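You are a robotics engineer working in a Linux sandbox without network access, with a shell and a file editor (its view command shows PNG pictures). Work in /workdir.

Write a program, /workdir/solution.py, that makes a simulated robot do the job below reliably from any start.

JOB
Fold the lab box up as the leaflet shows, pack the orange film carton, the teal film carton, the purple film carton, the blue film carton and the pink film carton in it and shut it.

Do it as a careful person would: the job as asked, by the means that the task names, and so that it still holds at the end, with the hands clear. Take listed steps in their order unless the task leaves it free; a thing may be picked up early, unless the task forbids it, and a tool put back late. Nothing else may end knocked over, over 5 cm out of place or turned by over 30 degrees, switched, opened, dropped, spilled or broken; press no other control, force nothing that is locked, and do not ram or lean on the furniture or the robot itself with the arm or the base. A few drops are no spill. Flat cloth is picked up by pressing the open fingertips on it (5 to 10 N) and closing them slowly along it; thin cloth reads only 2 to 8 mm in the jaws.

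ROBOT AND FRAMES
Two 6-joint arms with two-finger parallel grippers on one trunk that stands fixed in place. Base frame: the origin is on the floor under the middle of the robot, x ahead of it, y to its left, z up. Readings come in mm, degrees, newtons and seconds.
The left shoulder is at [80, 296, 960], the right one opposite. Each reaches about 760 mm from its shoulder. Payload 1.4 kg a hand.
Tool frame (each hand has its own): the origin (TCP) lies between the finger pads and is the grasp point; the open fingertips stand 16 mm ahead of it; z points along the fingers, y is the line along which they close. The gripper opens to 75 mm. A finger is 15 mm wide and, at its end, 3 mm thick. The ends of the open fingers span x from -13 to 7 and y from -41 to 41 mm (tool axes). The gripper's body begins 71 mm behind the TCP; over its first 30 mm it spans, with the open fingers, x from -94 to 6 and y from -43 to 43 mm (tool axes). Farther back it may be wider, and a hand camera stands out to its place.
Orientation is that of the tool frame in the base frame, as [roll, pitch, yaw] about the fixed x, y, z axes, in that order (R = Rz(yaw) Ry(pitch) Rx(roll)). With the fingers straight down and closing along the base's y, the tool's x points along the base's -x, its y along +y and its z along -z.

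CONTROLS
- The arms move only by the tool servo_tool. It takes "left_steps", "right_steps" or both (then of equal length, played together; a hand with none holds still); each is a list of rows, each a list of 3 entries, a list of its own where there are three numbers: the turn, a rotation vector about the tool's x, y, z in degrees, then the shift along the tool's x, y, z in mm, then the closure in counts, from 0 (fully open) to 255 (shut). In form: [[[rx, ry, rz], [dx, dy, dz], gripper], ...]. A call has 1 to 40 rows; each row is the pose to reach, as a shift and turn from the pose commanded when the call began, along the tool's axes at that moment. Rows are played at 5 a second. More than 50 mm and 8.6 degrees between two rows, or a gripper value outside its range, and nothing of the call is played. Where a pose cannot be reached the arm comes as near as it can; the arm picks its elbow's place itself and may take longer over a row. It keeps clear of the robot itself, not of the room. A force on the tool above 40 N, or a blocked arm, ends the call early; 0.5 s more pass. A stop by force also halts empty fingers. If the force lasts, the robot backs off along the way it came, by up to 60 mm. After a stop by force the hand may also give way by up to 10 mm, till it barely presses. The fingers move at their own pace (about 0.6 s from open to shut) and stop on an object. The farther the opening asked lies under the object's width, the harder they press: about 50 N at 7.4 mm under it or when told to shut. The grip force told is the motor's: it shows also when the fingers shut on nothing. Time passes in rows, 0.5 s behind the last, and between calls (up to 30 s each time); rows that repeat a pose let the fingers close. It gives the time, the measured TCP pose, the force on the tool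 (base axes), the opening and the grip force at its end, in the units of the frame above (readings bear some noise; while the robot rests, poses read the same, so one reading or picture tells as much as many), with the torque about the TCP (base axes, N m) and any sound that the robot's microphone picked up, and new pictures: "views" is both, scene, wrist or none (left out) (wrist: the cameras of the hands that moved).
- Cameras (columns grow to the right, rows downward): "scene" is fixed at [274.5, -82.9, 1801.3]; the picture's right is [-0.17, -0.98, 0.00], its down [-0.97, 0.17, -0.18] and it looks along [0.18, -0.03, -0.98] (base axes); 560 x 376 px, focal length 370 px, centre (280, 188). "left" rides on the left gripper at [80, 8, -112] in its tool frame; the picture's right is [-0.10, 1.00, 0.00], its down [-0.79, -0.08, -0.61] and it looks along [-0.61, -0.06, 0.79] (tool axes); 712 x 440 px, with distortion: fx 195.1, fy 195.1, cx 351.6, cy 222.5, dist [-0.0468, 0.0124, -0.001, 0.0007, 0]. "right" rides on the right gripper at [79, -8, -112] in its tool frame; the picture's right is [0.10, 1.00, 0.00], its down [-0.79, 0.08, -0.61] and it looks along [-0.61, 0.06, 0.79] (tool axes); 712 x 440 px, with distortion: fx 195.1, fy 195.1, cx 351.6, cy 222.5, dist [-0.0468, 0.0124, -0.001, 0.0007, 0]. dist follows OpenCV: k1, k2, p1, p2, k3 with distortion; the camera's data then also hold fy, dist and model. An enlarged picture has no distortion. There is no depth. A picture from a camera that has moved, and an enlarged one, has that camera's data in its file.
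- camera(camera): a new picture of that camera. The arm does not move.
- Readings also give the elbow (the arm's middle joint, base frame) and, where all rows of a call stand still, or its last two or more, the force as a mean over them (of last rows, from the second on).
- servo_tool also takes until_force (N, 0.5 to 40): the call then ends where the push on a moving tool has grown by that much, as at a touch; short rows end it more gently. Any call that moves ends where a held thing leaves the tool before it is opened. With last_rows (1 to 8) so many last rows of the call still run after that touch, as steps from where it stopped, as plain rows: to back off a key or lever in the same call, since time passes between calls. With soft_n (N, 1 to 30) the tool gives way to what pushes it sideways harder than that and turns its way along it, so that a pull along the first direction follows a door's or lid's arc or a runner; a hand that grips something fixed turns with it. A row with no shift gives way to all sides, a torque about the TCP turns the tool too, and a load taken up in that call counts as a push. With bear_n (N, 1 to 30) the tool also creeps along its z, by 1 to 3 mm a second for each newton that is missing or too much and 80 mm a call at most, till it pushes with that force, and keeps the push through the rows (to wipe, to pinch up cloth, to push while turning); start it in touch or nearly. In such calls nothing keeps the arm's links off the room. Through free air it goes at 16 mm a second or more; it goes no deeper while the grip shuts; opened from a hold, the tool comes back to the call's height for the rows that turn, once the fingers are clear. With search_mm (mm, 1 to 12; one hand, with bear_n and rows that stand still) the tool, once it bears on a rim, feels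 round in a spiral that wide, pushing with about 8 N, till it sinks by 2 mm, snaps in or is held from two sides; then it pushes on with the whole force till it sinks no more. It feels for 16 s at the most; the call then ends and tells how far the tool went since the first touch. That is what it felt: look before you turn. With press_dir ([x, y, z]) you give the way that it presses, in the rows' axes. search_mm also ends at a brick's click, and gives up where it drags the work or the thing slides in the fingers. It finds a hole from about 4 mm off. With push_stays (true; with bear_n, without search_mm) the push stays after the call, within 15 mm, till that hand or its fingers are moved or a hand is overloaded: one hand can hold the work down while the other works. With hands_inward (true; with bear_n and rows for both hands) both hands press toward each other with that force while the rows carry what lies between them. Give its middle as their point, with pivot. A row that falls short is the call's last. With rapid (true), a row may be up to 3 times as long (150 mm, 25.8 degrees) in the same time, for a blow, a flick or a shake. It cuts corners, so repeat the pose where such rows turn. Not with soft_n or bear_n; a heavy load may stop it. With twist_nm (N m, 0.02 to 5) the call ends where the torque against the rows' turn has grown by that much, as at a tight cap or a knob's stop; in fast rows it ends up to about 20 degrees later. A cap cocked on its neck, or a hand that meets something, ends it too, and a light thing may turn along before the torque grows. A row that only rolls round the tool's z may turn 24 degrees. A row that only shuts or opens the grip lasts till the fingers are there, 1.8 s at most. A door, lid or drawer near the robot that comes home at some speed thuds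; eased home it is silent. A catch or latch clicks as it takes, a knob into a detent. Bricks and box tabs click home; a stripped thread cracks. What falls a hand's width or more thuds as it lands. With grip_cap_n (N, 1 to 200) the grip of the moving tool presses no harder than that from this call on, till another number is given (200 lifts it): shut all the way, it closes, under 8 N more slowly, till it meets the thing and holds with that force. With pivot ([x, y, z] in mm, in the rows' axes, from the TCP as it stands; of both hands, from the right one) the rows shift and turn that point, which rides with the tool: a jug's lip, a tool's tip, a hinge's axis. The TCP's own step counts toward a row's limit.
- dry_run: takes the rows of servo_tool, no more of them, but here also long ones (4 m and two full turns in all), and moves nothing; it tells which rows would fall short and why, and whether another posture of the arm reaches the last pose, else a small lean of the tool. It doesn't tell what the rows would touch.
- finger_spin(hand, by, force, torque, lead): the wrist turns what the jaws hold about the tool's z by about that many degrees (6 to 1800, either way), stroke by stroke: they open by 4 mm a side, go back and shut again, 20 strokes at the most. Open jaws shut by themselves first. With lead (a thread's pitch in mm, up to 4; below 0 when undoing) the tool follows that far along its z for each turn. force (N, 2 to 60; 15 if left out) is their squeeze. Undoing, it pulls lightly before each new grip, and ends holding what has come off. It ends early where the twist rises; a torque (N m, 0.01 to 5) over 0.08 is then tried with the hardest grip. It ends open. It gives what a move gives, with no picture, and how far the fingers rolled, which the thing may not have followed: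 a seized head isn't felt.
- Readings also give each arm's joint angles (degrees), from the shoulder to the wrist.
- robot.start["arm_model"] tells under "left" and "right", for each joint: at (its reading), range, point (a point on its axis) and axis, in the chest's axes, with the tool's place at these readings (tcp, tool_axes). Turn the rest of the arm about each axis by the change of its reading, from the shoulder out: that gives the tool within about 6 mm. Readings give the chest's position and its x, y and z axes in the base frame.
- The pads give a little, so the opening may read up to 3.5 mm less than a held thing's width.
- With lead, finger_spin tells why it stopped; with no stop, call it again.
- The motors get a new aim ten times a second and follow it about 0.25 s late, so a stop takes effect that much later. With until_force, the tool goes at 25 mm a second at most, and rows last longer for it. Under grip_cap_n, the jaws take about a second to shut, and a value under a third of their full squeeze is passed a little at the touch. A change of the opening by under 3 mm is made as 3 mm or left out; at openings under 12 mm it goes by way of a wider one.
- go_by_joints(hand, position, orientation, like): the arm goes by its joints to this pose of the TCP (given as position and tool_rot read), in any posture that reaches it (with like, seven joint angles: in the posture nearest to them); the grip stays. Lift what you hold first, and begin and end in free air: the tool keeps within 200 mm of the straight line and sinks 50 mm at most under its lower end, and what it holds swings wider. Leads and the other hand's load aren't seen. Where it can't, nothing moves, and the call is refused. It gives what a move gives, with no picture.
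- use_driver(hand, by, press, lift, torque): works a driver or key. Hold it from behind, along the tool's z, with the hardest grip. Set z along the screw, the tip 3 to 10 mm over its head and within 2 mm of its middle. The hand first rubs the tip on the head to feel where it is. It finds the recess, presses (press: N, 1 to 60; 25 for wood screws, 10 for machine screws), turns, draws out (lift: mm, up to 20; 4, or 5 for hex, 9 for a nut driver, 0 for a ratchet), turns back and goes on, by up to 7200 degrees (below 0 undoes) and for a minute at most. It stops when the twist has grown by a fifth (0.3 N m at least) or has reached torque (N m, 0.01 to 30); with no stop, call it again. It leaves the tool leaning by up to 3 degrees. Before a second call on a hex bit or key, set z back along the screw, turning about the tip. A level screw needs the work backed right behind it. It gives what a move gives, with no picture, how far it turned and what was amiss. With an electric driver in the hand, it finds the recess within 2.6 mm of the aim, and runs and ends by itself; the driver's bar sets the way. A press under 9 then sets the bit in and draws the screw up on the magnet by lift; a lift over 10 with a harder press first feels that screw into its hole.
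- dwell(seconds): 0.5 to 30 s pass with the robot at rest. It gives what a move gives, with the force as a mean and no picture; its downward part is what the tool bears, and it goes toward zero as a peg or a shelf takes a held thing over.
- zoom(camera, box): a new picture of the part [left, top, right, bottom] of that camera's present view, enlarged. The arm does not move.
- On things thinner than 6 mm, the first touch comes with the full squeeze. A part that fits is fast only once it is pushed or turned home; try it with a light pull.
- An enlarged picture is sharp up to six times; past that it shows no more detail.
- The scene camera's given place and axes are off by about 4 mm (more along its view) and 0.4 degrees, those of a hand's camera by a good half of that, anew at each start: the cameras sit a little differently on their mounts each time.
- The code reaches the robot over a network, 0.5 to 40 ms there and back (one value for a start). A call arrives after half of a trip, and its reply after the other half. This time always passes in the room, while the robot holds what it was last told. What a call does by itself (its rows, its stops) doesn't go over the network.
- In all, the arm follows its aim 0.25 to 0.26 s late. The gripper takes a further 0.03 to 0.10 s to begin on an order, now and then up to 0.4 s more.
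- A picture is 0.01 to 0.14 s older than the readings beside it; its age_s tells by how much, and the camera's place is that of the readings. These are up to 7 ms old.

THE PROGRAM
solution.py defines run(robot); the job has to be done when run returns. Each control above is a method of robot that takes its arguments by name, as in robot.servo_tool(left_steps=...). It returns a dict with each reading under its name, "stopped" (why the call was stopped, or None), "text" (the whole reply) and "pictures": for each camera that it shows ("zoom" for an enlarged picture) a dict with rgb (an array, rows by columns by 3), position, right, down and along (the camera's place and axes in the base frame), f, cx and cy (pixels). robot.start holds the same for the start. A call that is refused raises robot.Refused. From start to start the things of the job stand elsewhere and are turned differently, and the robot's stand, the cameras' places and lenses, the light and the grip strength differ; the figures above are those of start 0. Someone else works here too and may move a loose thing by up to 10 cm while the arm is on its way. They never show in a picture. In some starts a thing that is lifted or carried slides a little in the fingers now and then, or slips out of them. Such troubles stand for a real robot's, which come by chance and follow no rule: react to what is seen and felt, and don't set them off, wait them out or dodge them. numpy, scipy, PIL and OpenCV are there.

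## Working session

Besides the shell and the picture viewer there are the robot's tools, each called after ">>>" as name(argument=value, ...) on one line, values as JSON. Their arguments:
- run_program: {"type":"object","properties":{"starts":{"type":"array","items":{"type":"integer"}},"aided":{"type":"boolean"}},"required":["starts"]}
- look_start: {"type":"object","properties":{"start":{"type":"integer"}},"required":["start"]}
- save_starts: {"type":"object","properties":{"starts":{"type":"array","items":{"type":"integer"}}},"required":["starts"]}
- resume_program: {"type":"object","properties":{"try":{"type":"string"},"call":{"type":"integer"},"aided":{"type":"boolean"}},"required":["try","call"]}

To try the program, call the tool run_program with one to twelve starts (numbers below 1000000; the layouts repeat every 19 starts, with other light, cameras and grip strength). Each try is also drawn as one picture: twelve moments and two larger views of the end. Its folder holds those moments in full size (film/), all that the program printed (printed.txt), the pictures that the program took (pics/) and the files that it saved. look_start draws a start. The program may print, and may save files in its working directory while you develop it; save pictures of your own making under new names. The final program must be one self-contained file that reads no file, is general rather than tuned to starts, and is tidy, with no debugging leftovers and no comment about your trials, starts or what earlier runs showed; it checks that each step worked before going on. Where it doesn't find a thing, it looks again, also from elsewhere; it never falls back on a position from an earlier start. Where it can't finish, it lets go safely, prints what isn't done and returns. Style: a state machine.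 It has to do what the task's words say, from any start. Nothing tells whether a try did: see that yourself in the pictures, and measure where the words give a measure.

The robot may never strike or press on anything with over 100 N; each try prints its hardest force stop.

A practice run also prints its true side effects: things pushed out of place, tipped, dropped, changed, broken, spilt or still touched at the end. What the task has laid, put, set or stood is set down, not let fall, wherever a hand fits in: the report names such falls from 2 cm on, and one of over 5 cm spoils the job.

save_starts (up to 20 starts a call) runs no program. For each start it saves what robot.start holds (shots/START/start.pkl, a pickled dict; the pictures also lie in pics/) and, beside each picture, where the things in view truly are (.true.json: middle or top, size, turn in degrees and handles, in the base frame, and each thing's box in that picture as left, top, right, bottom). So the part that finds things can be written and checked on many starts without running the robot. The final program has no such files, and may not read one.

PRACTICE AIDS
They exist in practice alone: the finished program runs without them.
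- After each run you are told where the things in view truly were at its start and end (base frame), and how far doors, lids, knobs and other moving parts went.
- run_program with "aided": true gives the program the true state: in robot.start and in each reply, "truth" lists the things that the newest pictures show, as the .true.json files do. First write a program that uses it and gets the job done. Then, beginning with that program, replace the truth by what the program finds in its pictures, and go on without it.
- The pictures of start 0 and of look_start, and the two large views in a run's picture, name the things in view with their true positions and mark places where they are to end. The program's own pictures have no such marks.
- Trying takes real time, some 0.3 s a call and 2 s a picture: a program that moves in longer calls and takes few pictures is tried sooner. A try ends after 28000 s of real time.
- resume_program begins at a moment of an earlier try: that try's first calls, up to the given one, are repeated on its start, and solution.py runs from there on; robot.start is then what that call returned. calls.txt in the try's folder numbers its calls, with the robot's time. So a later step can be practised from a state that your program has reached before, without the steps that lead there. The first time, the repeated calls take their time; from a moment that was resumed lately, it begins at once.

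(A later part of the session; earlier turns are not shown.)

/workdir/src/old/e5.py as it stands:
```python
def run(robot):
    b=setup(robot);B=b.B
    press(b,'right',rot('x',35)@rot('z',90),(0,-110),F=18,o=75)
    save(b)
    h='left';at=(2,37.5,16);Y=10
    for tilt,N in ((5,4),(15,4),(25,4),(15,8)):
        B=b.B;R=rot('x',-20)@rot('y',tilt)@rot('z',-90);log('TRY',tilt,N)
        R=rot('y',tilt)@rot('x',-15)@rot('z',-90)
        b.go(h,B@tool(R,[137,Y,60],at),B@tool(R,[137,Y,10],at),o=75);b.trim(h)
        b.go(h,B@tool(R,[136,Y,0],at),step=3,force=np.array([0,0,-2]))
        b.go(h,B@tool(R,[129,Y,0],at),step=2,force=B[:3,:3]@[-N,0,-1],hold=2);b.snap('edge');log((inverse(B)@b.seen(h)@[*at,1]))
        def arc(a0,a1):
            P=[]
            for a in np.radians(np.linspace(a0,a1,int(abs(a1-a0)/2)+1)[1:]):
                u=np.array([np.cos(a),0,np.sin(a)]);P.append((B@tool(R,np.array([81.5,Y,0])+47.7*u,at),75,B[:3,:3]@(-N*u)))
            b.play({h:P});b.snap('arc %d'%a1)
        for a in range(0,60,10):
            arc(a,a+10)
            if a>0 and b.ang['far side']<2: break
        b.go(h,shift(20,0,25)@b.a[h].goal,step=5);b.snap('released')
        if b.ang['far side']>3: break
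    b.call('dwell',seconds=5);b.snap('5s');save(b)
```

```bash
cd /workdir && cat src/a_geom.py src/b_model.py src/c_picture.py src/d_tips.py
```

```text
import numpy as np
import cv2
from scipy.spatial.transform import Rotation

HANDS = ("left", "right")
SIDE = {"left": 1, "right": -1}


# ---------------------------------------------------------------- poses and arm kinematics

def rot(axis, degrees):
    c, s = np.cos(np.radians(degrees)), np.sin(np.radians(degrees))
    return np.array({"x": [[1, 0, 0], [0, c, -s], [0, s, c]],
                     "y": [[c, 0, s], [0, 1, 0], [-s, 0, c]],
                     "z": [[c, -s, 0], [s, c, 0], [0, 0, 1]]}[axis], float)


def pose(rotation=np.eye(3), position=(0, 0, 0)):
    T = np.eye(4)
    T[:3, :3], T[:3, 3] = rotation, position
    return T


def shift(x, y, z):
    return pose(position=(x, y, z))


def inverse(T):
    return pose(T[:3, :3].T, -T[:3, :3].T @ T[:3, 3])


def apply(T, points):
    return np.asarray(points, float) @ T[:3, :3].T + T[:3, 3]


def turn_of(rotation):
    """Rotation vector in degrees."""
    return Rotation.from_matrix(rotation).as_rotvec(degrees=True)


def turned(vector):
    return cv2.Rodrigues(np.radians(np.asarray(vector, float)))[0]


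def blend(A, B, s):
    rotation = A[:3, :3] @ turned(s * turn_of(A[:3, :3].T @ B[:3, :3]))
    return pose(rotation, (1 - s) * A[:3, 3] + s * B[:3, 3])


def unit(v):
    v = np.asarray(v, float)
    return v / np.linalg.norm(v, axis=-1, keepdims=True)


def wrap(degrees, period=360):
    return (degrees + period / 2) % period - period / 2


def yaw_of(T):
    return np.degrees(np.arctan2(T[1, 0], T[0, 0]))


DOWN = np.diag([-1.0, 1.0, -1.0])
SHOULDER, UPPER_ARM, FOREARM, ELBOW_SET, WRIST, HAND, FINGER_SET = 20, 264, 245, 60, 74.2, 166.1, 44
JOINT_RANGE = np.array([[-148, 173], [-88, 118], [2, 175], [-88, 88], [2, 178], [-118, 118]], float)


def arm_base(hand):
    return np.array([60.0, 300.0 * SIDE[hand], 960.0])


def chain(hand, q):
    """The tool's pose, and a point and the axis of each joint."""
    s = SIDE[hand]
    links = [("z", -s, q[0], (SHOULDER, 0, 0)), ("y", 1, q[1], (0, 0, UPPER_ARM)),
             ("y", 1, q[2], (-ELBOW_SET, 0, FOREARM)), ("y", 1, q[3], (0, 0, WRIST)),
             ("x", -s, q[4] - 90, (0, 0, 0)), ("z", -s, q[5], (FINGER_SET, 0, HAND))]
    R, p, points, axes = np.eye(3), arm_base(hand), [], []
    for axis, sign, angle, link in links:
        points.append(p)
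        axes.append(sign * R[:, "xyz".index(axis)])
        R = R @ rot(axis, sign * angle)
        p = p + R @ link
    return pose(R, p), np.array(points), np.array(axes)


def forward(hand, q):
    return chain(hand, q)[0]


def jacobian(hand, q):
    """Tool shift (mm) and turn (degrees) for each degree of each joint."""
    T, points, axes = chain(hand, q)
    return np.vstack([np.radians(np.cross(axes, T[:3, 3] - points)).T, axes.T])


def joints_for(hand, T):
    """Joint angles for a tool pose, and the margin in degrees to the nearest limit."""
    s = SIDE[hand]
    wrist = apply(T, (-FINGER_SET, 0, -HAND)) - arm_base(hand)
    heading = np.degrees(np.arctan2(wrist[1], wrist[0]))
    M = rot("z", -heading) @ T[:3, :3]
    pitch = np.arctan2(M[0, 2], M[2, 2])
    lean = np.degrees(-np.arcsin(np.clip(M[1, 2], -1, 1)))
    roll = np.degrees(np.arctan2(M[1, 0], M[1, 1]))
    out = np.hypot(wrist[0], wrist[1]) - SHOULDER - WRIST * np.sin(pitch)
    up = wrist[2] - WRIST * np.cos(pitch)
    fore = np.hypot(FOREARM, ELBOW_SET)
    cosine = (out ** 2 + up ** 2 - UPPER_ARM ** 2 - fore ** 2) / (2 * UPPER_ARM * fore)
    bend = np.arccos(np.clip(cosine, -1, 1))
    q2 = np.arctan2(out, up) - np.arctan2(fore * np.sin(bend), UPPER_ARM + fore * np.cos(bend))
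    q3 = bend + np.arctan2(ELBOW_SET, FOREARM)
    q = np.array([-s * heading, np.degrees(q2), np.degrees(q3), wrap(np.degrees(pitch - q2 - q3)),
                  90 - s * lean, -s * roll])
    stretch = np.degrees(bend) - 12 - 200 * max(cosine - 1, 0)
    return q, min((q - JOINT_RANGE[:, 0]).min(), (JOINT_RANGE[:, 1] - q).min(), stretch)


# ---------------------------------------------------------------- the box
# Box frame: origin on the table under the middle of the floor panel, y towards the front wall,
# z up. "far" is the +x side, "near" the -x side. Outlines are those of the flat blank.

CARD = 3.0
HALF_X, HALF_Y, WALL = 81.5, 76.5, 48.0
EAR_Y = 73.2


def mirrored(points):
    return [(-x, y) for x, y in points[::-1]]


def symmetric(points):
    return points + mirrored(points)


def build_panels():
    """name: (parent, point on the crease, crease direction, outline, indices of its cut edges)"""
    inner = [(78, 131.6), (75.3, 176.8), (62.7, 176.8), (59.6, 179.8), (29.4, 179.8), (26.7, 176.8)]
    panels = {
        "floor": (None, (0, 0), (1, 0), symmetric([(81.5, -76.5), (81.5, 76.5)]), ()),
        "front": ("floor", (0, 76.5), (1, 0), symmetric([(82.7, 76.5), (82.7, 124.6)]), (0, 2)),
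        "rim": ("front", (0, 124.6), (1, 0), symmetric([(78.3, 124.6), (78, 131.6)]), (0, 2)),
        "inner": ("rim", (0, 131.6), (1, 0), symmetric(inner), range(11)),
        "back": ("floor", (0, -76.5), (-1, 0), symmetric([(81.3, -124.3), (81.3, -76.5)]), (0, 2)),
        "lid": ("back", (0, -124.3), (-1, 0), symmetric([(77.3, -267.6), (77.3, -124.3)]), ()),
        "flap": ("lid", (0, -267.6), (-1, 0), symmetric([(59.8, -306.7), (71.6, -267.6)]), (0, 1, 2)),
    }
    side = [(81.5, -73.2), (129.2, -73.2), (129.2, 73.2), (81.5, 73.2)]
    front_ear = [(85, 73.2), (127.1, 73.2), (127.1, 113), (117, 132.5), (85, 132.5)]
    back_ear = [(85, -128.1), (117, -128.1), (127.1, -108.6), (127.1, -73.2), (85, -73.2)]
    wing = [(77.3, -260.3), (116.4, -244.5), (116.4, -174.8), (108.7, -159), (101, -147),
            (91.2, -136.7), (85, -132.5), (77.3, -131)]
    for name, s in (("far", 1), ("near", -1)):
        for part, parent, point, axis, outline, cut in (
                ("side", "floor", (s * 81.5, 0), (0, -s), side, (1,)),
                ("front ear", name + " side", (0, 73.2), (1, 0), front_ear, (1, 2, 3, 4)),
                ("back ear", name + " side", (0, -73.2), (-1, 0), back_ear, (0, 1, 2, 4)),
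                ("wing", "lid", (s * 77.3, 0), (0, -s), wing, range(7))):
            if s < 0:
                outline, cut = mirrored(outline), [(-2 - i) % len(outline) for i in cut]
            panels[f"{name} {part}"] = (parent, point, axis, outline, cut)
    return panels


PANELS = build_panels()
SLOTS = [[(x, 67.5), (x, 72.2), (x + 36.5, 72.2), (x + 36.5, 67.5)] for x in (-63, 26.5)]


def panel_poses(angles):
    """For each panel, the map from the flat blank to the box folded by these crease angles."""
    poses = {None: np.eye(4)}
    for name, (parent, point, axis, _, _) in PANELS.items():
        R, p = turned(np.array([*axis, 0]) * angles.get(name, 0.0)), np.array([*point, CARD / 2])
        poses[name] = poses[parent] @ pose(R, p - R @ p)
    return poses


def edge_samples(outline, edges, spacing):
    """Points along edges of an anticlockwise outline, with outward normals."""
    points, normals = [], []
    for i in edges:
        a, b = np.array(outline[i], float), np.array(outline[(i + 1) % len(outline)], float)
        count = int(np.linalg.norm(b - a) / spacing - 0.5)
        for k in range(count):
            points.append([*(a + (b - a) * (k + 1) / (count + 1)), 0])
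            normals.append(unit([b[1] - a[1], a[0] - b[0], 0]))
    return np.reshape(points, (-1, 3)), np.reshape(normals, (-1, 3))


def inside(outline, points):
    """Which points lie in the convex hull of an outline."""
    hull = cv2.convexHull(np.float32(outline))[:, 0]
    along, to = np.roll(hull, -1, 0) - hull, points[..., None, :2] - hull
    return (along[:, 0] * to[..., 1] - along[:, 1] * to[..., 0] > 0).all(-1)


def blank_edges():
    """Samples of the flat blank's border with the table."""
    parts = [edge_samples(p[3], p[4], 4) for p in PANELS.values()]
    points, normals = (np.vstack(x) for x in zip(*parts))
    free = ~np.any([inside(p[3], points + 6 * normals) for p in PANELS.values()], axis=0)
    parts = [(points[free], normals[free])] + [edge_samples(s, (0, 2), 4) for s in SLOTS]
    return tuple(np.vstack(x) for x in zip(*parts))


# ---------------------------------------------------------------- pictures

class Picture:
    """A picture with its lens. `place` is the camera's pose as the robot reports it."""

    def __init__(self, data):
        self.rgb = np.asarray(data["rgb"], np.float32)
        self.height, self.width = self.rgb.shape[:2]
        self.focal = np.array([data["f"], data.get("fy") or data["f"]], float)
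        self.centre = np.array([data["cx"], data["cy"]], float) - 0.5
        self.lens = np.zeros(5) if data.get("dist") is None else np.array(data["dist"], float)
        axes = np.column_stack([data["right"], data["down"], data["along"]])
        self.place = pose(Rotation.from_matrix(axes).as_matrix(), data["position"])

    def project(self, points):
        """Pixels of points given in the camera's frame."""
        depth = np.maximum(points[..., 2], 1.0)
        x, y = points[..., 0] / depth, points[..., 1] / depth
        k1, k2, p1, p2, k3 = self.lens
        r = np.minimum(x * x + y * y, 9)
        gain = 1 + r * (k1 + r * (k2 + r * k3))
        bent = np.stack([x * gain + 2 * p1 * x * y + p2 * (r + 2 * x * x),
                         y * gain + p1 * (r + 2 * y * y) + 2 * p2 * x * y], -1)
        return np.clip(bent * self.focal + self.centre, -9999, 9999)

    def rays(self, pixels):
        matrix = np.array([[self.focal[0], 0, self.centre[0]], [0, self.focal[1], self.centre[1]], [0, 0, 1]])
        flat = cv2.undistortPoints(np.asarray(pixels, float).reshape(-1, 1, 2), matrix, self.lens)[:, 0]
        return unit(np.column_stack([flat, np.ones(len(flat))]))

    def holds(self, pixels, border=3):
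        return ((pixels > border) & (pixels < np.array([self.width, self.height]) - 1 - border)).all(-1)


def sample(image, pixels):
    flat = np.asarray(pixels, np.float32).reshape(-1, 2)
    padded = np.resize(flat, (-(-len(flat) // 256), 256, 2))
    values = cv2.remap(image, padded, None, cv2.INTER_LINEAR, borderMode=cv2.BORDER_REPLICATE)
    return values.reshape(-1, *image.shape[2:])[:len(flat)].reshape(*np.shape(pixels)[:-1], *image.shape[2:])


FINGERTIP = np.array([7.0, 0.0, 13.6])   # the corner of the shut fingers that the hand camera sees
TIP_THICKNESS = 3.1


def mount_from_fingertips(picture, mount, opening):
    """Correct a hand camera's place on its tool from an enlarged view of the fingertips over card."""
    eye = mount[:3, 3]
    look = unit((FINGERTIP - eye) * (1, 0, 1))
    up = np.array([look[2], 0, -look[0]])
    step = 0.1
    heights, tips = np.arange(14, -16, -step), []
    warmth = cv2.GaussianBlur(picture.rgb[..., 0] - 0.7 * picture.rgb[..., 2], (0, 0), 1)
    for s in (-1, 1):
        across = s * (opening / 2 + np.arange(-12, 16, step))
        grid = FINGERTIP + heights[:, None, None] * up + across[None, :, None] * np.array([0, 1, 0])
        patch = sample(warmth, picture.project(apply(inverse(mount), grid)))
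        dark = np.percentile(patch, 2)
        card = cv2.morphologyEx(patch, cv2.MORPH_CLOSE, np.ones((1, 71)))
        finger = (patch < (dark + card) / 2) & (card > dark + 8) | (patch < dark + 6)
        count, labels, stats, _ = cv2.connectedComponentsWithStats(
            cv2.morphologyEx(finger.astype(np.uint8), cv2.MORPH_OPEN, np.ones((5, 5))))
        if count < 2:
            return None
        best = 1 + stats[1:, cv2.CC_STAT_AREA].argmax()
        top = stats[best, cv2.CC_STAT_TOP]
        rows = [np.flatnonzero(row == best) for row in labels[top + 8:top + 20]]
        if top == 0 or len(rows) < 12 or not all(10 < len(row) < 70 for row in rows):
            return None
        outer = np.mean([across[row[-1]] for row in rows])
        tips.append(FINGERTIP + heights[top] * up + (0, outer, 0))
    scale = (opening + 2 * TIP_THICKNESS) / (tips[1][1] - tips[0][1])
    return shift(*(FINGERTIP - eye - scale * (np.mean(tips, 0) - eye))) @ mount
```

```bash
cd /workdir && cat src/f_motion.py src/k_fold.py src/dev0.py src/dev1.py
```

```text
# ---------------------------------------------------------------- moving the soft arms

STIFFNESS = np.array([80, 80, 80, 10, 10, 10.0])          # N m per radian
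STICTION = np.array([0.42, 1.05, 0.78, 0.6, 0.62, 0.6])   # degrees by which a joint trails its command
SAG = np.array([0, 0.17, 0.11, 0.03, 0, 0])
TIP = (0, 0, 16)
WIDEST = 75


class Trouble(Exception):
    """A step did not go as it should."""


class Aim:
    """Where a hand is to be: its point `at` on `place` of a frame, turned from straight down by `turn`,
    with the fingers at `opening` and that point pushing with `force`."""

    def __init__(self, frame, place, turn, opening, at=TIP, force=(0, 0, 0)):
        rotation = frame[:3, :3] @ turn @ DOWN
        self.at, self.opening = np.array(at, float), opening
        self.pose = pose(rotation, apply(frame, place) - rotation @ self.at)
        self.force = frame[:3, :3] @ np.array(force, float)

    @staticmethod
    def of(T, opening, at=TIP, force=(0, 0, 0)):
        return Aim(np.eye(4), apply(T, at), T[:3, :3] @ DOWN, opening, at, force)

    def rows_from(self, start, pace):
        way = np.linalg.norm(apply(self.pose, self.at) - apply(start.pose, self.at))
        turn = np.linalg.norm(turn_of(start.pose[:3, :3].T @ self.pose[:3, :3]))
        push = np.abs(self.force - start.force) / (1.5, 1.5, 6)
        return int(np.ceil(max(1, way / pace, turn / min(pace / 2, 8), *push) - 0.01))

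    def part_from(self, start, s):
        pivot = shift(*self.at)
        T = blend(start.pose @ pivot, self.pose @ pivot, s) @ inverse(pivot)
        return Aim.of(T, self.opening, (1 - s) * start.at + s * self.at, (1 - s) * start.force + s * self.force)


class Arm:
    def __init__(self, hand, reply):
        self.hand = hand
        self.error = np.zeros(6)     # true joint angles less the read ones
        self.heading = np.zeros(6)   # the way each joint last went
        self.read(reply)
        self.forget_command()
        self.mount = inverse(self.reading) @ Picture(reply["pictures"][hand]).place

    def read(self, reply):
        def get(name):
            return reply[f"{self.hand}_{name}"]
        self.reading = pose(Rotation.from_euler("xyz", get("tool_rot"), degrees=True).as_matrix(), get("position"))
        self.joints = np.delete(get("joint angles"), 2)
        self.opening, self.grip, self.force = get("opening"), get("grip_force"), np.array(get("contact_force"))

    @property
    def pose(self):
        return forward(self.hand, self.joints + self.error)

    def forget_command(self):
        self.command, self.in_step = self.reading, False
        self.aim = Aim.of(self.pose, self.opening)

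    def commands(self, aims):
        """The poses to command so that friction, sag and load leave the hand at these aims."""
        last = self.joints
        for aim in aims:
            q = joints_for(self.hand, aim.pose)[0] - self.error
            self.heading = np.clip(self.heading + (q - last) / 0.03, -1, 1)
            T, points, axes = chain(self.hand, q)
            torque = np.cross(axes, apply(T, aim.at) - points) @ aim.force / 1000
            lead = STICTION * self.heading - SAG + np.degrees(torque / STIFFNESS)
            last = q
            yield forward(self.hand, np.clip(q + lead, JOINT_RANGE[:, 0] + 1.5, JOINT_RANGE[:, 1] - 1.5))


class Rig:
    """The robot's controls, in terms of aims."""

    def __init__(self, robot):
        self.robot, self.reply = robot, robot.start
        self.arms = {hand: Arm(hand, robot.start) for hand in HANDS}

    def call(self, control, **arguments):
        try:
            reply = getattr(self.robot, control)(**arguments)
        except self.robot.Refused as refusal:
            raise Trouble(f"{control} was refused: {refusal}")
        if "left_position" in reply:
            self.reply = reply
            for arm in self.arms.values():
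                arm.read(reply)
        return reply

    def jump(self, hand, T):
        """Go through free air by the joints; this also makes the commanded pose known."""
        angles = Rotation.from_matrix(T[:3, :3]).as_euler("xyz", degrees=True)
        reply = self.call("go_by_joints", hand=hand, position=T[:3, 3].tolist(), orientation=angles.tolist())
        self.arms[hand].forget_command()
        if reply["stopped"]:
            raise Trouble(reply["stopped"])
        self.arms[hand].command, self.arms[hand].in_step = T, True

    def recover(self, hand):
        """After a stop the commanded pose is known only roughly. In free air, set it anew."""
        arm = self.arms[hand]
        if not arm.in_step:
            aim = arm.aim
            self.jump(hand, arm.command)
            arm.aim = aim

    def move(self, hand, *aims, pace=25, **options):
        return self.move_together({hand: aims}, pace, **options)

    def move_together(self, paths, pace=25, **options):
        """Lead hands through equally many aims, by at most `pace` mm a row."""
        dense, last = {hand: [] for hand in paths}, {hand: self.arms[hand].aim for hand in paths}
        for aims in zip(*paths.values()):
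            count = max(aim.rows_from(last[hand], pace) for hand, aim in zip(paths, aims))
            for hand, aim in zip(paths, aims):
                dense[hand] += [aim.part_from(last[hand], (k + 1) / count) for k in range(count)]
                last[hand] = aim
        poses = {hand: [self.arms[hand].command, *self.arms[hand].commands(dense[hand])] for hand in paths}
        rows = []
        for k, aims in enumerate(zip(*dense.values())):
            steps = [inverse(p[k]) @ p[k + 1] for p in poses.values()]
            count = 1 + int(max(max(np.linalg.norm(D[:3, 3]) / 48, np.linalg.norm(turn_of(D[:3, :3])) / 8.4)
                                for D in steps))
            rows += [{hand: (blend(poses[hand][k], poses[hand][k + 1], (i + 1) / count), aim)
                      for hand, aim in zip(paths, aims)} for i in range(count)]
        for first in range(0, len(rows), 40):
            self.play(rows[first:first + 40], options)
        return self.reply

    def play(self, rows, options):
        steps = {}
        for hand in rows[0]:
            origin = inverse(self.arms[hand].command)
            steps[hand + "_steps"] = [
                [turn_of((origin @ T)[:3, :3]).tolist(), (origin @ T)[:3, 3].tolist(),
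                 int(np.clip(round(255 * (1 - aim.opening / WIDEST)), 0, 255))]
                for T, aim in (row[hand] for row in rows)]
        reply = self.call("servo_tool", **steps, **options)
        short = reply["stopped"] or ("out of reach" in reply["text"] and "a pose was out of reach")
        for hand, (T, aim) in rows[-1].items():
            self.arms[hand].command, self.arms[hand].aim = T, aim
        if short:
            for hand in HANDS if reply["stopped"] else rows[0]:
                self.arms[hand].forget_command()
            raise Trouble(short)

    def wait(self, seconds):
        self.call("dwell", seconds=seconds)

    def picture(self, camera):
        return Picture(self.call("camera", camera=camera)["pictures"][camera])


# ---------------------------------------------------------------- one hand on one flat panel

class PanelGrip:
    """A hand that straddles a flat panel: the inner fingertip by its crease, the outer one at its edge.
    The frame stands on the table under the crease, with x towards the edge. A lean is towards -x."""

    PRESS = 25

    def __init__(self, rig, hand, frame, length, yaw):
        self.rig, self.hand, self.frame, self.length, self.yaw = rig, hand, frame, length, yaw
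        self.arm = rig.arms[hand]
        self.inner = -np.sign(np.sin(np.radians(-yaw)))
        self.x, self.z = -8.0, CARD

    def aim(self, lean, opening, press=0, up=0, width=None):
        at = (0, self.inner * ((opening if width is None else width) / 2 + 1.5), TIP[2])
        turn = rot("y", -lean) @ rot("z", self.yaw)
        return Aim(self.frame, (self.x, 0, self.z + up), turn, opening, at, (0, 0, -press))

    def move(self, *aims, **options):
        self.rig.move(self.hand, *aims, **options)

    def span(self, angle):
        return self.length * np.cos(np.radians(angle + 6))

    def land(self, angle):
        opening, self.x, self.z = self.span(angle) + 16, -8.0, CARD
        self.move(self.aim(-3, opening, up=self.length))
        self.rig.recover(self.hand)
        self.move(self.aim(-3, opening, up=8), self.aim(-3, opening, 4, up=-2), self.aim(-3, opening, 10), pace=8)

    def rock(self, angle, most):
        """Pinch the panel, which rests at `angle`, and roll over the inner tip, so that the outer one lifts the edge."""
        span, lean = self.span(angle), -3 if angle < 5 else -1.5
        opening = span + 1
        self.move(self.aim(lean, self.arm.aim.opening, self.PRESS))
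        self.x = -6.0
        try:
            self.move(*[self.aim(lean, opening + gap, self.PRESS) for gap in (10.5, 7, 3.5, 0, 0)])
            if self.arm.grip < (9 if angle < 7 else 20):
                opening -= 3.2
                self.move(*[self.aim(lean + 1, opening, self.PRESS)] * 2)
            self.rep('')
            for lean, seconds in ((15, 3), (24, 7)) if angle < 7 else ((22, 3), (most, 8)):
                self.move(self.aim(lean, opening, self.PRESS, width=span), pace=2.4)
                self.rep('')
                self.rig.wait(seconds)
            self.move(self.aim(lean, opening + 5, 6))
        except Trouble:
            lean = np.degrees(np.arcsin((inverse(self.frame) @ self.arm.pose)[0, 2]))
        self.move(self.aim(lean, span + 12), self.aim(lean, span + 16, up=12), self.aim(0, span + 16, up=12))

    def clasp(self):
        """Shut the fingers on the panel's faces."""
        self.x = -4.0
        for _ in range(4):
            try:
                self.move(*[self.aim(-3, opening, 12) for opening in np.arange(self.arm.aim.opening - 4, 11, -4)],
                          *[self.aim(-3, 0, 4, width=CARD)] * 3)
                break
            except Trouble:
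                continue

    def bend(self, lean, seconds):
        """Hold the clasped panel past upright: a crease keeps only part of its fold."""
        self.move(self.aim(lean, 0, 5, width=CARD), pace=6)
        self.rig.wait(seconds)

import pickle, time, sys, os
from scipy.optimize import least_squares
np.set_printoptions(precision=1,suppress=True,linewidth=200)
LOG=open('log.txt','w')
def log(*a): print(*a,file=LOG,flush=True)
NAMES={'left side':'far side','right side':'near side','front wall':'front','wall top':'rim','inner wall':'inner','back wall':'back','lid flap':'flap','lid':'lid','left lid wing':'far wing','right lid wing':'near wing','left front ear':'far front ear','right front ear':'near front ear','left back ear':'far back ear','right back ear':'near back ear'}
class Spy:
    def __init__(s,robot): s.r=robot;s.start=robot.start;s.Refused=robot.Refused;s.n=0;s.ang={};s.things={};s.note(robot.start)
    def note(s,r):
        for t in r.get('truth',[]):
            s.things[t['name']]=t
            if t['name']=='lab box': s.tb=t;s.B=pose(rot('z',t['yaw']-180),t['centre'][:2]+[740])
            if t['name'][8:] in NAMES: s.ang[NAMES[t['name'][8:]]]=t['now']
    def __getattr__(s,f):
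        def call(**k):
            r=getattr(s.r,f)(**k);s.n+=1;s.note(r)
            for l in r['text'].split('\n'):
                if not l.startswith(('stops so','time','left_','right_','chest','left joints','right joints')) and f not in('camera','zoom','dry_run'): log('TEXT',s.n,l[:200])
            return r
        return call
    def state(s): return (s.tb['centre'],s.tb['yaw'],s.tb['tilt'],{k:v for k,v in s.ang.items() if abs(v)>.9})
    def peek(s,at,w=47):
        if 'scene' not in vars(s): s.scene=Picture(s.camera(camera='scene')['pictures']['scene'])
        u=s.scene.project(apply(inverse(s.scene.place)@s.B,at))
        return s.zoom(camera='scene',box=[int(max(0,u[0]-w)),int(max(0,u[1]-w/1.3)),int(min(560,u[0]+w)),int(min(376,u[1]+w/1.3))])
    def angs(s,*names):
        seen=set()
        for n in names:
            if n not in seen: seen|={NAMES.get(t['name'][8:]) for t in s.peek(apply(panel_poses(s.ang)[n],[*np.mean(PANELS[n][3],0),0]))['truth']}
        for h in HANDS:
            if set(names)-seen: seen|={NAMES.get(t['name'][8:]) for t in s.camera(camera=h)['truth']}
        return [s.ang.get(n) if n in seen else None for n in names]
    def box(s): return (*s.tb['centre'],round(wrap(s.tb['yaw']-180)),s.tb['tilt'])
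def save(rig,extra=None):
    s=rig.robot;pickle.dump(({h:{**vars(a),'aim':vars(a.aim)} for h,a in rig.arms.items()},s.ang,s.things,extra),open('/workdir/view/st_%s_%d.pkl'%(os.getcwd().split('/')[-1],s.n),'wb'));log('SAVED',s.n)
def resume(robot,name):
    global S
    S=Spy(robot);S.n=int(name.split('_')[-1]);rig=Rig.__new__(Rig);rig.robot=S;rig.arms={}
    A,S.ang,S.things,rig.extra=pickle.load(open('/workdir/view/st_%s.pkl'%name,'rb'));S.note({'truth':S.things.values()})
    for h,v in A.items():
        a=rig.arms[h]=Arm.__new__(Arm);vars(a).update(v);a.aim=Aim.__new__(Aim);vars(a.aim).update(v['aim'])
    old={h:a.reading for h,a in rig.arms.items()};rig.wait(.5);S.peek((0,0,0))
    assert all(np.abs(old[h]-a.reading).max()<6 for h,a in rig.arms.items()),'wrong call'
    return rig
def tipB(rig,h,at=TIP): return apply(inverse(S.B)@rig.arms[h].pose,at)
def card_score(p):
    im=p.rgb;return (im[...,0]-im[...,2])/(im.sum(-1)+30)
def unhid(u): return ~((u[:,1]>190)&(abs(u[:,0]-350)<60+(u[:,1]-190)))
BP,BN=blank_edges()
def fit_blank(p,C,ranges=(30,20,12,6,3,3),keep=None):
    im=p.rgb;ch=card_score(p);fine=im[...,0]-im[...,2]*.8;P,N=(BP,BN) if keep is None else (BP[keep(BP)],BN[keep(BP)])
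    for rng in ranges:
        X=P.copy();X[:,2]=np.where(((C[:3,3]-P)*N).sum(1)>0,0,3)
        I=inverse(C);Xc=apply(I,X);u=p.project(Xc);t=unit(p.project(apply(I,X+np.cross(N,[0,0,.5])))-u+1e-9);n=np.c_[-t[:,1],t[:,0]];n*=np.sign(((p.project(apply(I,X+.5*N))-u)*n).sum(1))[:,None]
        ok=(Xc[:,2]>20)&p.holds(u)&unhid(u)
        s=np.arange(-rng-2,rng+2.1,.5);v=sample(ch if rng>4 else fine,u[:,None]+s[None,:,None]*n[:,None])
        g=v[:,:-4]-v[:,4:];k=np.clip(g.argmax(1),1,g.shape[1]-2);i=np.arange(len(k));a,b,c=g[i,k-1],g[i,k],g[i,k+1]
        d=s[2:-2][k]+.5*np.clip(.5*(a-c)/(a-2*b+c-1e-9),-1,1);ok&=b>(0.03 if rng>4 else 8)
        tg=u+d[:,None]*n
        f=lambda x:((p.project(apply(inverse(C@pose(turned(x[:3]),x[3:])),X[ok]))-tg[ok])*n[ok]).sum(1)
        o=least_squares(f,np.zeros(6),loss='cauchy',f_scale=max(.4,rng/8),max_nfev=8);C=C@pose(turned(o.x[:3]),o.x[3:])
    return C,ok.sum(),np.median(abs(o.fun))
def setup(robot):
    global S
    S=Spy(robot);rig=Rig(S)
    for h in HANDS: rig.jump(h,pose(DOWN,[300,300*SIDE[h],980]))
    S.peek((0,0,0))
    for h in HANDS:
        a=rig.arms[h];D=[];Ts=[S.B@pose(DOWN,[-20,0,80]),S.B@pose(DOWN,[-20,60*SIDE[h],180]),S.B@pose(rot('z',-70*SIDE[h])@DOWN,[60,60*SIDE[h],80])]
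        for k,T in enumerate(Ts):
            rig.move(h,Aim.of(T,75))
            if k==0: a.mount=mount_from_fingertips(Picture(rig.call('zoom',camera=h,box=[275,155,430,250])['pictures']['zoom']),a.mount,75)
            C,n,e=fit_blank(rig.picture(h),inverse(S.B)@a.pose@a.mount);D.append((a.joints,S.B@C@inverse(a.mount)))
        def res(x): return np.r_[np.concatenate([np.r_[forward(h,q+x)[:3,3]-U[:3,3],3*turn_of(forward(h,q+x)[:3,:3]@U[:3,:3].T)] for q,U in D]),x/3]
        o=least_squares(res,np.zeros(6));a.error=o.x;log('calib',h,o.x,o.fun.std());a.aim=Aim.of(a.pose,75)
        rig.move(h,Aim.of(pose(DOWN,[320,300*SIDE[h],920]),75))
    return rig
_S=pickle.load(open('/workdir/view/col.pkl','rb'))[0];_S[1]=(0,-44,0,-110,27);_S[:,4]=np.maximum(_S[:,4],2)
_I=_S[:,0].astype(int);_d=np.flatnonzero(_I==1);_J=np.r_[_I,_I[_d]+1];_X=_S[np.r_[np.arange(len(_I)),_d],1:]
def spheres(h,T,o):
    q=joints_for(h,T)[0];_,P,X=chain(h,q);s=SIDE[h]
    F=[T@np.diag([1,s,1,1.])]+[T@shift(0,k*o/2,0)@np.diag([1,k,1,1.]) for k in(1,-1)]
    z=T[:3,2];x=X[4]*-s;F.append(pose(np.c_[x,np.cross(z,x),z],P[4]))
    z=unit(P[4]-P[3]);F.append(pose(np.c_[x,np.cross(z,x),z],P[4]))
    z=unit(P[3]-P[2]);y=X[3];F.append(pose(np.c_[np.cross(y,z),y,z],P[3]));F=np.array(F)[_J]
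    return np.einsum('kij,kj->ki',F[:,:3,:3],_X[:,:3])+F[:,:3,3]
def gap(a,b): return (np.linalg.norm(a[...,:,None,:]-b[...,None,:,:],axis=-1)-_X[:,3][:,None]-_X[:,3]).min()
def bodygap(a):
    k=_J<5;a=a[k];r=_X[k,3]
    return min((np.hypot(np.maximum(a[:,0]-163,0),np.maximum(abs(a[:,2]-841)-21,0))-r).min(),(np.hypot(a[:,0]-60,abs(a[:,1])-300)-60-r)[_J[k]<3].min())
def loaded(h,T,F,at=(0,0,16)):
    q=joints_for(h,T)[0];U,pts,axs=chain(h,q);return forward(h,q+np.degrees(np.cross(axs,apply(U,at)-pts)@np.array(F)/1000/STIFFNESS))
def lowgap(a): return (a[:,2]-_X[:,3]-740)[(_J==0)|(_J>2)].min()

def check(B,L,R):
    """L,R: lists of (T in box frame, opening, force in box frame)"""
    out=[];S={}
    for h,P in zip(HANDS,(L,R)):
        Ts=[(U,o) for T,o,F in P for U in (B@T,loaded(h,B@T,B[:3,:3]@np.array(F,float)))]
        S[h]=np.array([spheres(h,U,o) for U,o in Ts])
        out+=[h[0],round(min(joints_for(h,U)[1] for U,o in Ts)),round(min(bodygap(a) for a in S[h])),round(min(lowgap(a) for a in S[h][::2]))]
    return out+['gap',round(gap(S['left'][:,None],S['right'][None]))]
_play=Rig.play
def play(self,rows,options):
    worst={}
    for row in rows[::2]+rows[-1:]:
        for k in (0,1):
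            Ts={h:((row[h][0] if k else row[h][1].pose),row[h][1].opening) if h in row else ((a.command if k else a.pose),a.opening) for h,a in self.arms.items()}
            Sp={h:spheres(h,*Ts[h]) for h in HANDS}
            v={'gap':gap(*Sp.values())-8,'body':min(bodygap(Sp[h]) for h in row)-5,'joint':min(joints_for(h,Ts[h][0])[1] for h in row)-2,'low':99 if k else min(lowgap(Sp[h]) for h in row)-15}
            for n in v: worst[n]=min(worst.get(n,99),v[n])
    bad={n:round(v) for n,v in worst.items() if v<0}
    if bad: log('TIGHT',S.n+1,bad)
    return _play(self,rows,options)
Rig.play=play
```

```bash
cd /workdir && cat src/x1.py src/e7.py src/e5.py
```

```text
def crease(B,name,along=0):
    _,p,ax,_,_=PANELS[name];return B@pose(rot('z',np.degrees(np.arctan2(ax[0],-ax[1]))),[p[0]+along*abs(ax[0]),p[1]+along*abs(ax[1]),0])
def stand_up(rig,h,name,length,yawB,along=0,rock=35,need=35,clasp=True,names=None):
    F=crease(S.B,name,along);g=PanelGrip(rig,h,F,length,wrap(yawB+yaw_of(S.B)-yaw_of(F)));a=g.arm;names=names or [name]
    def rep(t):
        th=S.angs(*names);T=inverse(crease(S.B,name,along))@a.pose
        out.append('%s F%.0f'%(th,a.grip))
    g.rep=rep
    rig.move(h,g.aim(-3,length+20,up=70))
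    for k in range(7):
        th=sum(x or 0 for x in S.angs(*names));g.frame=crease(S.B,name,along);g.land(th);out=[]
        if th>=need: break
        g.rock(th,rock);log(name,k,th,'|',' | '.join(out),S.box())
    log('  rest',th)
    if clasp: g.clasp();log('  clasp',g.arm.opening,S.angs(*names),S.box());assert 1<a.opening<4
    return g
def let_go(rig,g,name,B1=None):
    if B1 is not None: g.frame=B1@inverse(S.B)@g.frame
    rig.move(g.hand,g.aim(-2,0,up=1,width=3),pace=6);rig.move(g.hand,*[g.aim(-2,28,up=2,width=0)]*3,g.aim(-2,28,up=70,width=0));log('  free',S.angs(name),S.box(),rig.reply['time_s'])
def park(rig,h): rig.move(h,Aim.of(pose(DOWN,[320,300*SIDE[h],920]),40))
def press_on(rig,h,XY,turn,force=20,opening=70,z=3):
    B=S.B;A=lambda up,F=0:Aim(B,(*XY,z+up),turn,opening,force=(0,0,-F))
    rig.move(h,A(80));rig.recover(h);rig.move(h,A(10));rig.move(h,A(-2,4),A(0,force),A(0,force),pace=6);return A
def ear(rig,h,name,top,wait=9,first=True):
    sx=1 if 'far' in name else -1;sy=SIDE[h];side=name.split()[0]+' side';S.angs(side);B=S.B
    turn=rot('x',-15*sy)@rot('z',65*sy)
    def A(t,F=0,up=0,r=38):
        P=panel_poses({**S.ang,name:t})[name];p=apply(P,(sx*110,sy*(73.2+r),0))
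        return Aim(B,p+(0,0,up),turn,0,(7,0,16),P[:3,2]*F)
    rig.move(h,A(-45,up=50),A(-45));rig.move(h,*[A(t,max(0,t)/60) for t in np.linspace(-45,top,14)],pace=12);rig.wait(wait)
    log(name,top,S.angs(name,side),S.box(),rig.arms[h].force)
    rig.move(h,*[A(t) for t in np.linspace(top,40,8)],A(40,up=50),pace=15);log('  rest',S.angs(name,side),S.box())
def snap(rig,at=(0,0,20),w=62,name=None):
    im=S.peek(at,w)['pictures']['zoom']['rgb'];snap.n=getattr(snap,'n',0)+1;cv2.imwrite('s%02d.png'%snap.n,im[...,::-1])
def wsnap(rig,h):
    im=rig.picture(h).rgb;snap.n=getattr(snap,'n',0)+1;cv2.imwrite('s%02d.png'%snap.n,im[...,::-1].astype(np.uint8))
def nudge_side(rig,h,name):
    sx=1 if 'far' in name else -1;B=S.B;A=lambda X,z:Aim(B,(sx*X,30*SIDE[h],z),rot('x',-25*SIDE[h])@rot('z',70*SIDE[h]),0)
    rig.move(h,A(115,90),A(115,36));rig.move(h,A(76,36),A(76,36),A(105,36),pace=6);rig.move(h,A(105,90))
W3=['front','rim','inner']
def push_over(rig,h,name,length,turn,top=160,along=0,press=12,t0=35):
    F=crease(S.B,name,along);turn=F[:3,:3].T@S.B[:3,:3]@turn;r=length-10
    def A(t,f=0,up=0):
        R=rot('y',-t);return Aim(F,R@(r,0,-1.5)+(4*np.sin(np.radians(t)),0,1.5+up),turn,0,force=R@(0,0,f))
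    t0=S.ang[name]-30;rig.move(h,A(t0,up=55),A(t0))
    rig.move(h,*[A(t,np.interp(t,(t0,70,120,top),(0,3,3,press))) for t in np.linspace(t0,top,24)],pace=5);rig.wait(12)
    log(name,top,S.angs(name),S.box(),rig.arms[h].force,apply(inverse(F)@rig.arms[h].pose,TIP))
    rig.move(h,A(top-10),A(120),A(90,up=3),A(75,up=3),A(75,up=50),pace=8);log('  rest',S.angs(name),S.state()[3])
def front(rig):
    h='left';a=rig.arms[h]
    F=crease(S.B,'rim',-12);g=PanelGrip(rig,h,F,52.2,-90);g.rep=lambda t:log('  ',S.angs(*W3),g.arm.grip)
    rig.move(h,g.aim(-3,65,up=90))
    for th in (0,10):
        g.land(th);g.rock(th,25);log('rest',S.angs(*W3),S.box())
    rig.move(h,g.aim(-3,0,up=70));save(rig)
def roll(rig):
    h='left';B=S.B;a=rig.arms[h]
    def A(Y,z,lean,o,fy,fz): return Aim(B,(-10,Y,z),rot('x',-lean),o,(0,-o/2,16),(0,-fy,-fz))
    last=np.array([190,4,45,0,0,0.]);rig.move(h,A(190,45,45,0,0,0),A(*last))
    for P in ((161,4,45,0,0,0),(146,35,45,0,1,-1),(120,62,35,0,2,-1),(92,76,25,38,2,0),(58,78,25,38,2,1),(42,56,25,38,0,3),(42,38,10,38,0,5),(42,20,0,38,0,5),(58,20,0,22,0,4),(72,20,0,2,0,2)):
        P=np.array(P,float);n=int(max(np.hypot(*(P[:2]-last[:2]))/6,abs(P[3]-last[3])/4,1))
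        try: rig.move(h,*[A(*p) for p in np.linspace(last,P,n+1)[1:]],pace=4)
        except Trouble: rig.move(h,A(*P),A(*P))
        last=P
        log(P,S.angs(*W3),[S.ang[k] for k in('far side','near side','far front ear','near front ear')],tipB(rig,h,(0,-a.opening/2,16)),a.opening,a.grip,a.force,S.box()[:2]);wsnap(rig,h)
    rig.move(h,*[A(60,20,0,26,0,0)]*3,A(60,100,0,26,0,0));log(S.angs(*W3));wsnap(rig,h);save(rig)
E4=('far side','near side','far front ear','near front ear')
def through(rig,h,A,pts,rep=None,pace=4):
    last=np.array(pts[0],float)
    for P in pts[1:]:
        P=np.array(P,float);n=int(max(np.hypot(*(P[:2]-last[:2]))/6,abs(P[3]-last[3])/4,1))
        try: rig.move(h,*[A(*p) for p in np.linspace(last,P,n+1)[1:]],pace=pace)
        except Trouble: rig.move(h,A(*P),A(*P))
        last=P
        if rep: rep(P)
def rim(rig):
    h='left';B=S.B;a=rig.arms[h]
    def rep(t): log(t,S.angs(*W3),tipB(rig,h,(0,a.opening/2,16)),a.opening,a.grip,a.force,S.box()[:2])
    def A(Y,z,lean,o,fy,fz): return Aim(B,(-10,Y,z),rot('x',-lean),o,(0,o/2,16),(0,-fy,-fz))
    rig.move(h,A(185,45,45,32,0,0),A(185,5,45,32,0,0))
    through(rig,h,A,[(185,5,45,32,0,0),(185,2,45,32,0,1),(165,2,45,32,2,1),(152,3,0,32,2,10),(128,3,0,4,2,10),(126,3,0,0,0,6),(126,4,-25,0,0,5)],rep);rig.wait(8);rep('')
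    through(rig,h,A,[(78+48*np.cos(f),3+48*np.sin(f),-25-f*10,0,2*np.sin(f),-2*np.cos(f)) for f in np.radians([0,20,40,60])],rep);rig.wait(5)
    T=a.aim.pose;rig.move(h,*[Aim.of(T,30)]*3,Aim.of(T@shift(0,15,-65),30));rep('free');wsnap(rig,h);save(rig)
def roll2(rig):
    h='left';B=S.B;a=rig.arms[h]
    def rep(t): log(t,S.angs(*W3),S.angs(*E4),tipB(rig,h,(0,a.opening/2,16)),a.opening,a.grip,a.force,S.box()[:2])
    def A(Y,z,lean,o,fy,fz): return Aim(B,(-10,Y,z),rot('x',-lean),o,(0,o/2,16),(0,-fy,-fz))
    rig.move(h,A(120,110,0,28,0,0),A(170,80,45,28,0,0),A(160,12,45,28,0,0))
    through(rig,h,A,[(160,12,45,28,0,0),(125,12,45,28,1,0),(108,25,45,28,2,-1),(92,38,45,32,2,-1),(80,40,45,40,3,0),(80,35,20,40,2,6),(79,16,0,40,0,5),(79,16,0,20,0,3),(78,16,0,8,0,3),(78,14,0,11.2,0,3)],rep)
    wsnap(rig,h);save(rig)
    rig.move(h,*[A(86,16,0,30,0,0)]*3,A(86,100,0,30,0,0));rep('up');wsnap(rig,h);save(rig)
def ratchet(rig,h,name,length,yawB,along=0,need=30):
    F=crease(S.B,name,along);g=PanelGrip(rig,h,F,length,wrap(yawB+yaw_of(S.B)-yaw_of(F)));a=g.arm;out=[]
    g.rep=lambda t:out.append('%s F%.0f'%(S.angs(name),a.grip))
    rig.move(h,g.aim(-3,length+20,up=70))
    for k in range(5):
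        th=S.angs(name)[0] or 0
        if th>=need: break
        g.frame=crease(S.B,name,along);g.land(th);g.rock(th,35);log(name,k,th,'|',' | '.join(out),S.box());out.clear()
    rig.move(h,g.aim(-3,length+10,up=70));log('  rest',th)
def lay_over(rig,h,name,length,turn,top=160,along=0,press=8):
    F=crease(S.B,name,along);turn=F[:3,:3].T@S.B[:3,:3]@turn
    def A(t,f=0,up=0,out=0):
        R=rot('y',-t);r=length-np.interp(t,(45,90),(0,10));s=np.sin(np.radians(t))
        return Aim(F,R@(r,0,-1.5)+(4*s+out,0,1.5+up-np.interp(t,(45,90),(9,0))),turn,0,force=R@(0,0,f))
    t0=max(25,S.ang[name]);rig.move(h,A(t0,up=65,out=10),A(t0,out=10))
    rig.move(h,*[A(t,np.interp(t,(t0,50,120,top),(1,3,3,press))) for t in np.linspace(t0,top,24)],pace=5);rig.wait(12)
    log(name,top,S.angs(name),S.box(),rig.arms[h].force,apply(inverse(F)@rig.arms[h].pose,TIP))
    rig.move(h,A(top-10),A(120),A(90,up=3),A(75,up=3),A(75,up=50),pace=8);log('  rest',S.angs(name))
def carry(rig,B1):
    h='left';B=S.B;A=lambda B,z,o:Aim(B,(0,73,z),np.eye(3),o)
    rig.move(h,A(B,100,35),A(B,15,35));rig.move(h,*[A(B,15,0)]*5,grip_cap_n=200);rig.move(h,A(B,17,0),A(B1,17,0),A(B1,15,0),pace=8);rig.move(h,*[A(B1,15,35)]*3,A(B1,100,35));S.B=B1;S.peek((0,0,0));log('carried',S.box())
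def drag(rig,W,F=4,mu=.7):
    S.peek((0,0,0));B=S.B;P={'left':(20,90),'right':(20,-130)};b=S.box();paths={}
    def A(h,s,z,f,m=0):
        T=blend(B,W,s);d=unit(apply(W,(*P[h],0))-apply(B,(*P[h],0)))
        return Aim(np.eye(4),apply(T,(*P[h],z)),rot('x',-10*SIDE[h]),0,force=m*f*d-(0,0,f))
    rig.move_together({h:[A(h,0,60,0),A(h,0,12,0)] for h in HANDS})
    rig.move_together({h:[A(h,0,1,F),A(h,0,1,F,mu),*[A(h,s,1,F,mu) for s in(.25,.5,.75,1,1)]] for h in HANDS},pace=6);S.peek((0,0,0))
    log(F,b,S.box(),*[(rig.arms[h].force,tipB(rig,h)-(*P[h],0)) for h in HANDS])
    rig.move_together({h:[A(h,1,1,F),A(h,1,30,0),A(h,1,60,0)] for h in HANDS},pace=10);S.peek((0,0,0));log('  ',S.box())
def lay_over(rig,h,name,length,turn,top=160,along=0,press=6):
    F=crease(S.B,name,along);turn=F[:3,:3].T@S.B[:3,:3]@turn
    def A(t,f=0,up=0):
        R=rot('y',-t);return Aim(F,R@(length-10,0,-1.5)+(4*np.sin(np.radians(t)),0,1.5+up),turn,0,force=R@(0,0,f))
    t0=S.ang[name];e=length*np.cos(np.radians(t0))+14
    P=lambda x,z,f=0:Aim(F,(x,0,z),turn,0,force=(-f,0,0))
    rig.move(h,P(e+6,70),P(e+6,8))
    rig.move(h,P(e-8,8,2),P(length*.55,16,4),*[A(t,np.interp(t,(80,120,top),(3,3,press))) for t in np.linspace(80,top,14)],pace=5);rig.wait(12)
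    log(name,top,S.angs(name),S.box(),rig.arms[h].force,apply(inverse(F)@rig.arms[h].pose,TIP))
    rig.move(h,A(top-10),A(120),A(90,up=3),A(75,up=3),A(75,up=50),pace=8);log('  rest',S.angs(name))
L5=('back','lid','flap','far wing','near wing')
def lid_aim(B,b,l,d,lean,f=0,t=0,off=0):
    P=panel_poses({'back':b,'lid':l})['lid'];return Aim(B,apply(P,(0,-124.3-d,-2-off)),rot('x',lean),0,force=P[:3,:3]@(0,t,f))
def back_wall(rig):
    h='right';a=rig.arms[h];S.peek((0,0,0));B=S.B
    def rep(t): log(t,S.angs(*L5),tipB(rig,h),a.opening,a.force,S.box())
    def A(t,o,up=0,f=0):
        P=panel_poses({'back':t})['lid'];return Aim(B@P,(-76,-195,18+up),rot('x',40)@rot('z',90),o,force=(0,0,f))
    rig.move(h,A(0,24,60));rig.recover(h);rig.move(h,A(0,24),pace=10);rig.move(h,*[A(0,0)]*4);rep('pinch')
    rig.move(h,*[A(t,0,f=min(2,t/10)) for t in range(5,51,5)],pace=8);rig.wait(6);rep('lift')
    rig.move(h,*[A(t,0) for t in range(45,19,-5)],*[A(20,24)]*3,A(20,24,60),pace=10);rep('free')
    rig.move(h,Aim(B,(0,-310,130),rot('x',45),0),lid_aim(B,5,0,175,55),lid_aim(B,5,0,125,55))
    rig.move(h,*[lid_aim(B,t,0,np.interp(t,(20,90),(125,60)),np.interp(t,(20,90),(55,40)),np.interp(t,(20,90),(0,2))) for t in range(10,91,10)],pace=8);rig.wait(8);rep('up');wsnap(rig,'left')
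    rig.move(h,*[lid_aim(B,t,0,np.interp(t,(20,90),(125,60)),np.interp(t,(20,90),(55,40))) for t in range(80,9,-10)],pace=12);rep('rest');save(rig)
def shut(rig):
    h='right';a=rig.arms[h];S.peek((0,0,0));B=S.B
    def rep(t): log(t,S.angs(*L5),tipB(rig,h),a.force,S.box())
    press_on(rig,'left',(0,84),rot('x',-30),opening=0,z=0,force=12)
    rig.move(h,*[lid_aim(B,t,0,np.interp(t,(20,90),(125,60)),np.interp(t,(20,90),(55,40)),np.interp(t,(20,90),(0,2))) for t in range(10,91,10)],pace=8);rep(0)
    for l in (20,35,45,60,72,80,90):
        rig.move(h,lid_aim(B,90,l,60,40-l/3,4,1 if l<40 else -1),pace=3);rep(l)
        if l>40: wsnap(rig,'left')
    rig.move(h,lid_aim(B,90,90,60,10,12),pace=3);rig.wait(10);rep('press');wsnap(rig,'left');save(rig)
    rig.move(h,lid_aim(B,90,90,60,10),lid_aim(B,90,90,60,10,off=80),pace=5);rig.wait(3);rep('off');wsnap(rig,'left')
def lay_over(rig,h,name,length,turn,top=160,along=0,press=6):
    F=crease(S.B,name,along);turn=F[:3,:3].T@S.B[:3,:3]@turn
    def A(t,f=0,up=0):
        R=rot('y',-t);return Aim(F,R@(length-10,0,-1.5)+(4*np.sin(np.radians(t)),0,1.5+up),turn,0,force=R@(0,0,f))
    t0=S.ang[name];e=length*np.cos(np.radians(t0))+14
    P=lambda x,z,f=0:Aim(F,(x,0,z),turn,0,force=(-f,0,0))
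    rep=lambda:log(name,S.angs(name),S.box(),rig.arms[h].force,apply(inverse(F)@rig.arms[h].pose,TIP))
    rig.move(h,P(e+6,70),P(e+6,8))
    for a in P(e-8,8,2),P(length*.55,16,4):
        rig.move(h,a,pace=5)
        if 'far' in name: rep();wsnap(rig,h)
    rig.move(h,*[A(t,np.interp(t,(80,120,top),(3,3,press))) for t in np.linspace(80,top,14)],pace=5);rig.wait(12);rep()
    rig.move(h,A(top-10),A(120),A(90,up=3),A(75,up=3),A(75,up=50),pace=8);log('  rest',S.angs(name))
def back_wall(rig):
    h='right';a=rig.arms[h];S.peek((0,0,0));B=S.B
    def rep(t): log(t,S.angs(*L5),tipB(rig,h),a.opening,a.force,S.box())
    def A(b,t,o,up=0,f=0):
        P=panel_poses({'back':b,'lid':t-b});return Aim(B@P['lid'],(-76,-195,18+up),rot('x',40)@rot('z',90),o,force=rot('x',t-b)@(0,0,f))
    rig.move(h,A(0,0,24,60));rig.recover(h);rig.move(h,A(0,0,24),pace=10);rig.move(h,*[A(0,0,0)]*4);rep('pinch')
    rig.move(h,*[A(0,t,0) for t in range(10,61,10)],pace=8);rig.wait(4);rep('lid')
    rig.move(h,*[A(b,60,0,f=np.interp(b,(0,20,80),(3,5,3))) for b in range(10,81,10)],pace=6);rig.wait(10);rep('back')
    rig.move(h,A(60,60,0),A(45,60,0),*[A(45,60,24)]*3,A(45,60,24,50),pace=10);rep('free');wsnap(rig,'left')
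    T=a.aim.pose;rig.move(h,Aim.of(shift(0,0,90)@T,24),Aim.of(pose(DOWN,[320,-300,980]),40));rep('rest');save(rig)
def shut(rig):
    h='right';a=rig.arms[h];S.peek((0,0,0));B=S.B
    def rep(t): log(t,S.angs(*L5),tipB(rig,h,(0,-a.opening/2,16)),a.force,S.box());wsnap(rig,'left')
    press_on(rig,'left',(0,82),rot('x',-30),opening=0,z=0,force=12)
    def A(Y,z,lean,o,fy,fz): return Aim(B,(0,Y,z),rot('x',lean),o,(0,-o/2,16),(0,fy,-fz))
    rig.move(h,A(-260,230,20,0,0,0),A(-260,30,55,0,0,0),A(-140,15,55,0,0,0))
    through(rig,h,A,[(-140,15,55,0,0,0),(-105,20,55,0,1,0),(-82,30,55,0,3,0),(-79,30,55,30,3,0),(-79,32,45,50,3,1),(-79,34,30,70,3,2),(-79,36,20,74,3,3),(-79,36,11,74,3,8)],rep,pace=5)
    rig.wait(10);save(rig)
    rig.move(h,A(-79,36,11,74,0,0),A(-85,50,11,74,0,0),A(-120,90,30,74,0,0),pace=5);rig.wait(3);rep('off')
exec(open('/workdir/src/x1.py').read())
def run(robot):
    rig=resume(robot,'058_start5_519');l=rig.arms['left'];park(rig,'right');carry(rig,shift(325,70,740))
    def lift(): rig.move('left',Aim.of(l.aim.pose,0),Aim.of(shift(0,0,80)@l.aim.pose,0))
    press_on(rig,'left',(0,-150),rot('x',-35)@rot('z',-20),opening=0)
    lay_over(rig,'right','far wing',39.1,rot('x',20)@rot('z',-50),150,-215);park(rig,'right');lift();carry(rig,shift(360,70,740))
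    press_on(rig,'left',(0,-150),rot('x',-35)@rot('z',-20),opening=0)
    lay_over(rig,'right','near wing',39.1,rot('x',20)@rot('z',-60),150,-215)
    lay_over(rig,'right','flap',39.1,rot('x',20)@rot('z',0),170,-10);park(rig,'right')
    lift();press_on(rig,'left',(35,15),rot('x',-35)@rot('z',-45),opening=0);save(rig)
    back_wall(rig)
    lift();shut(rig)
exec(open('/workdir/src/x1.py').read())
def run(robot):
    rig=resume(robot,'039_start5_157')
    for h,o,s,e in (('right','left',-1,'back'),('left','right',1,'front')):
        park(rig,h);A=press_on(rig,o,(-4,-50*s),rot('x',33*s)@rot('z',90*s),opening=0)
        if s<0:
            for n in ('far side','near side'):
                top=140
                for k in range(4):
                    push_over(rig,h,n,47.7,rot('x',20)@rot('z',-65),top,along=-20,press=9)
                    if S.ang[n]>85: break
                    top+=min(14,(87.5-S.ang[n])/.6)
            save(rig)
        for n in ('far','near'): ear(rig,h,'%s %s ear'%(n,e),130)
        if s<0: park(rig,h);rig.move(o,A(0),A(80))
    for n in('far side','near side'): nudge_side(rig,h,n);log(S.angs(n))
    save(rig)
    front(rig);roll(rig)
```

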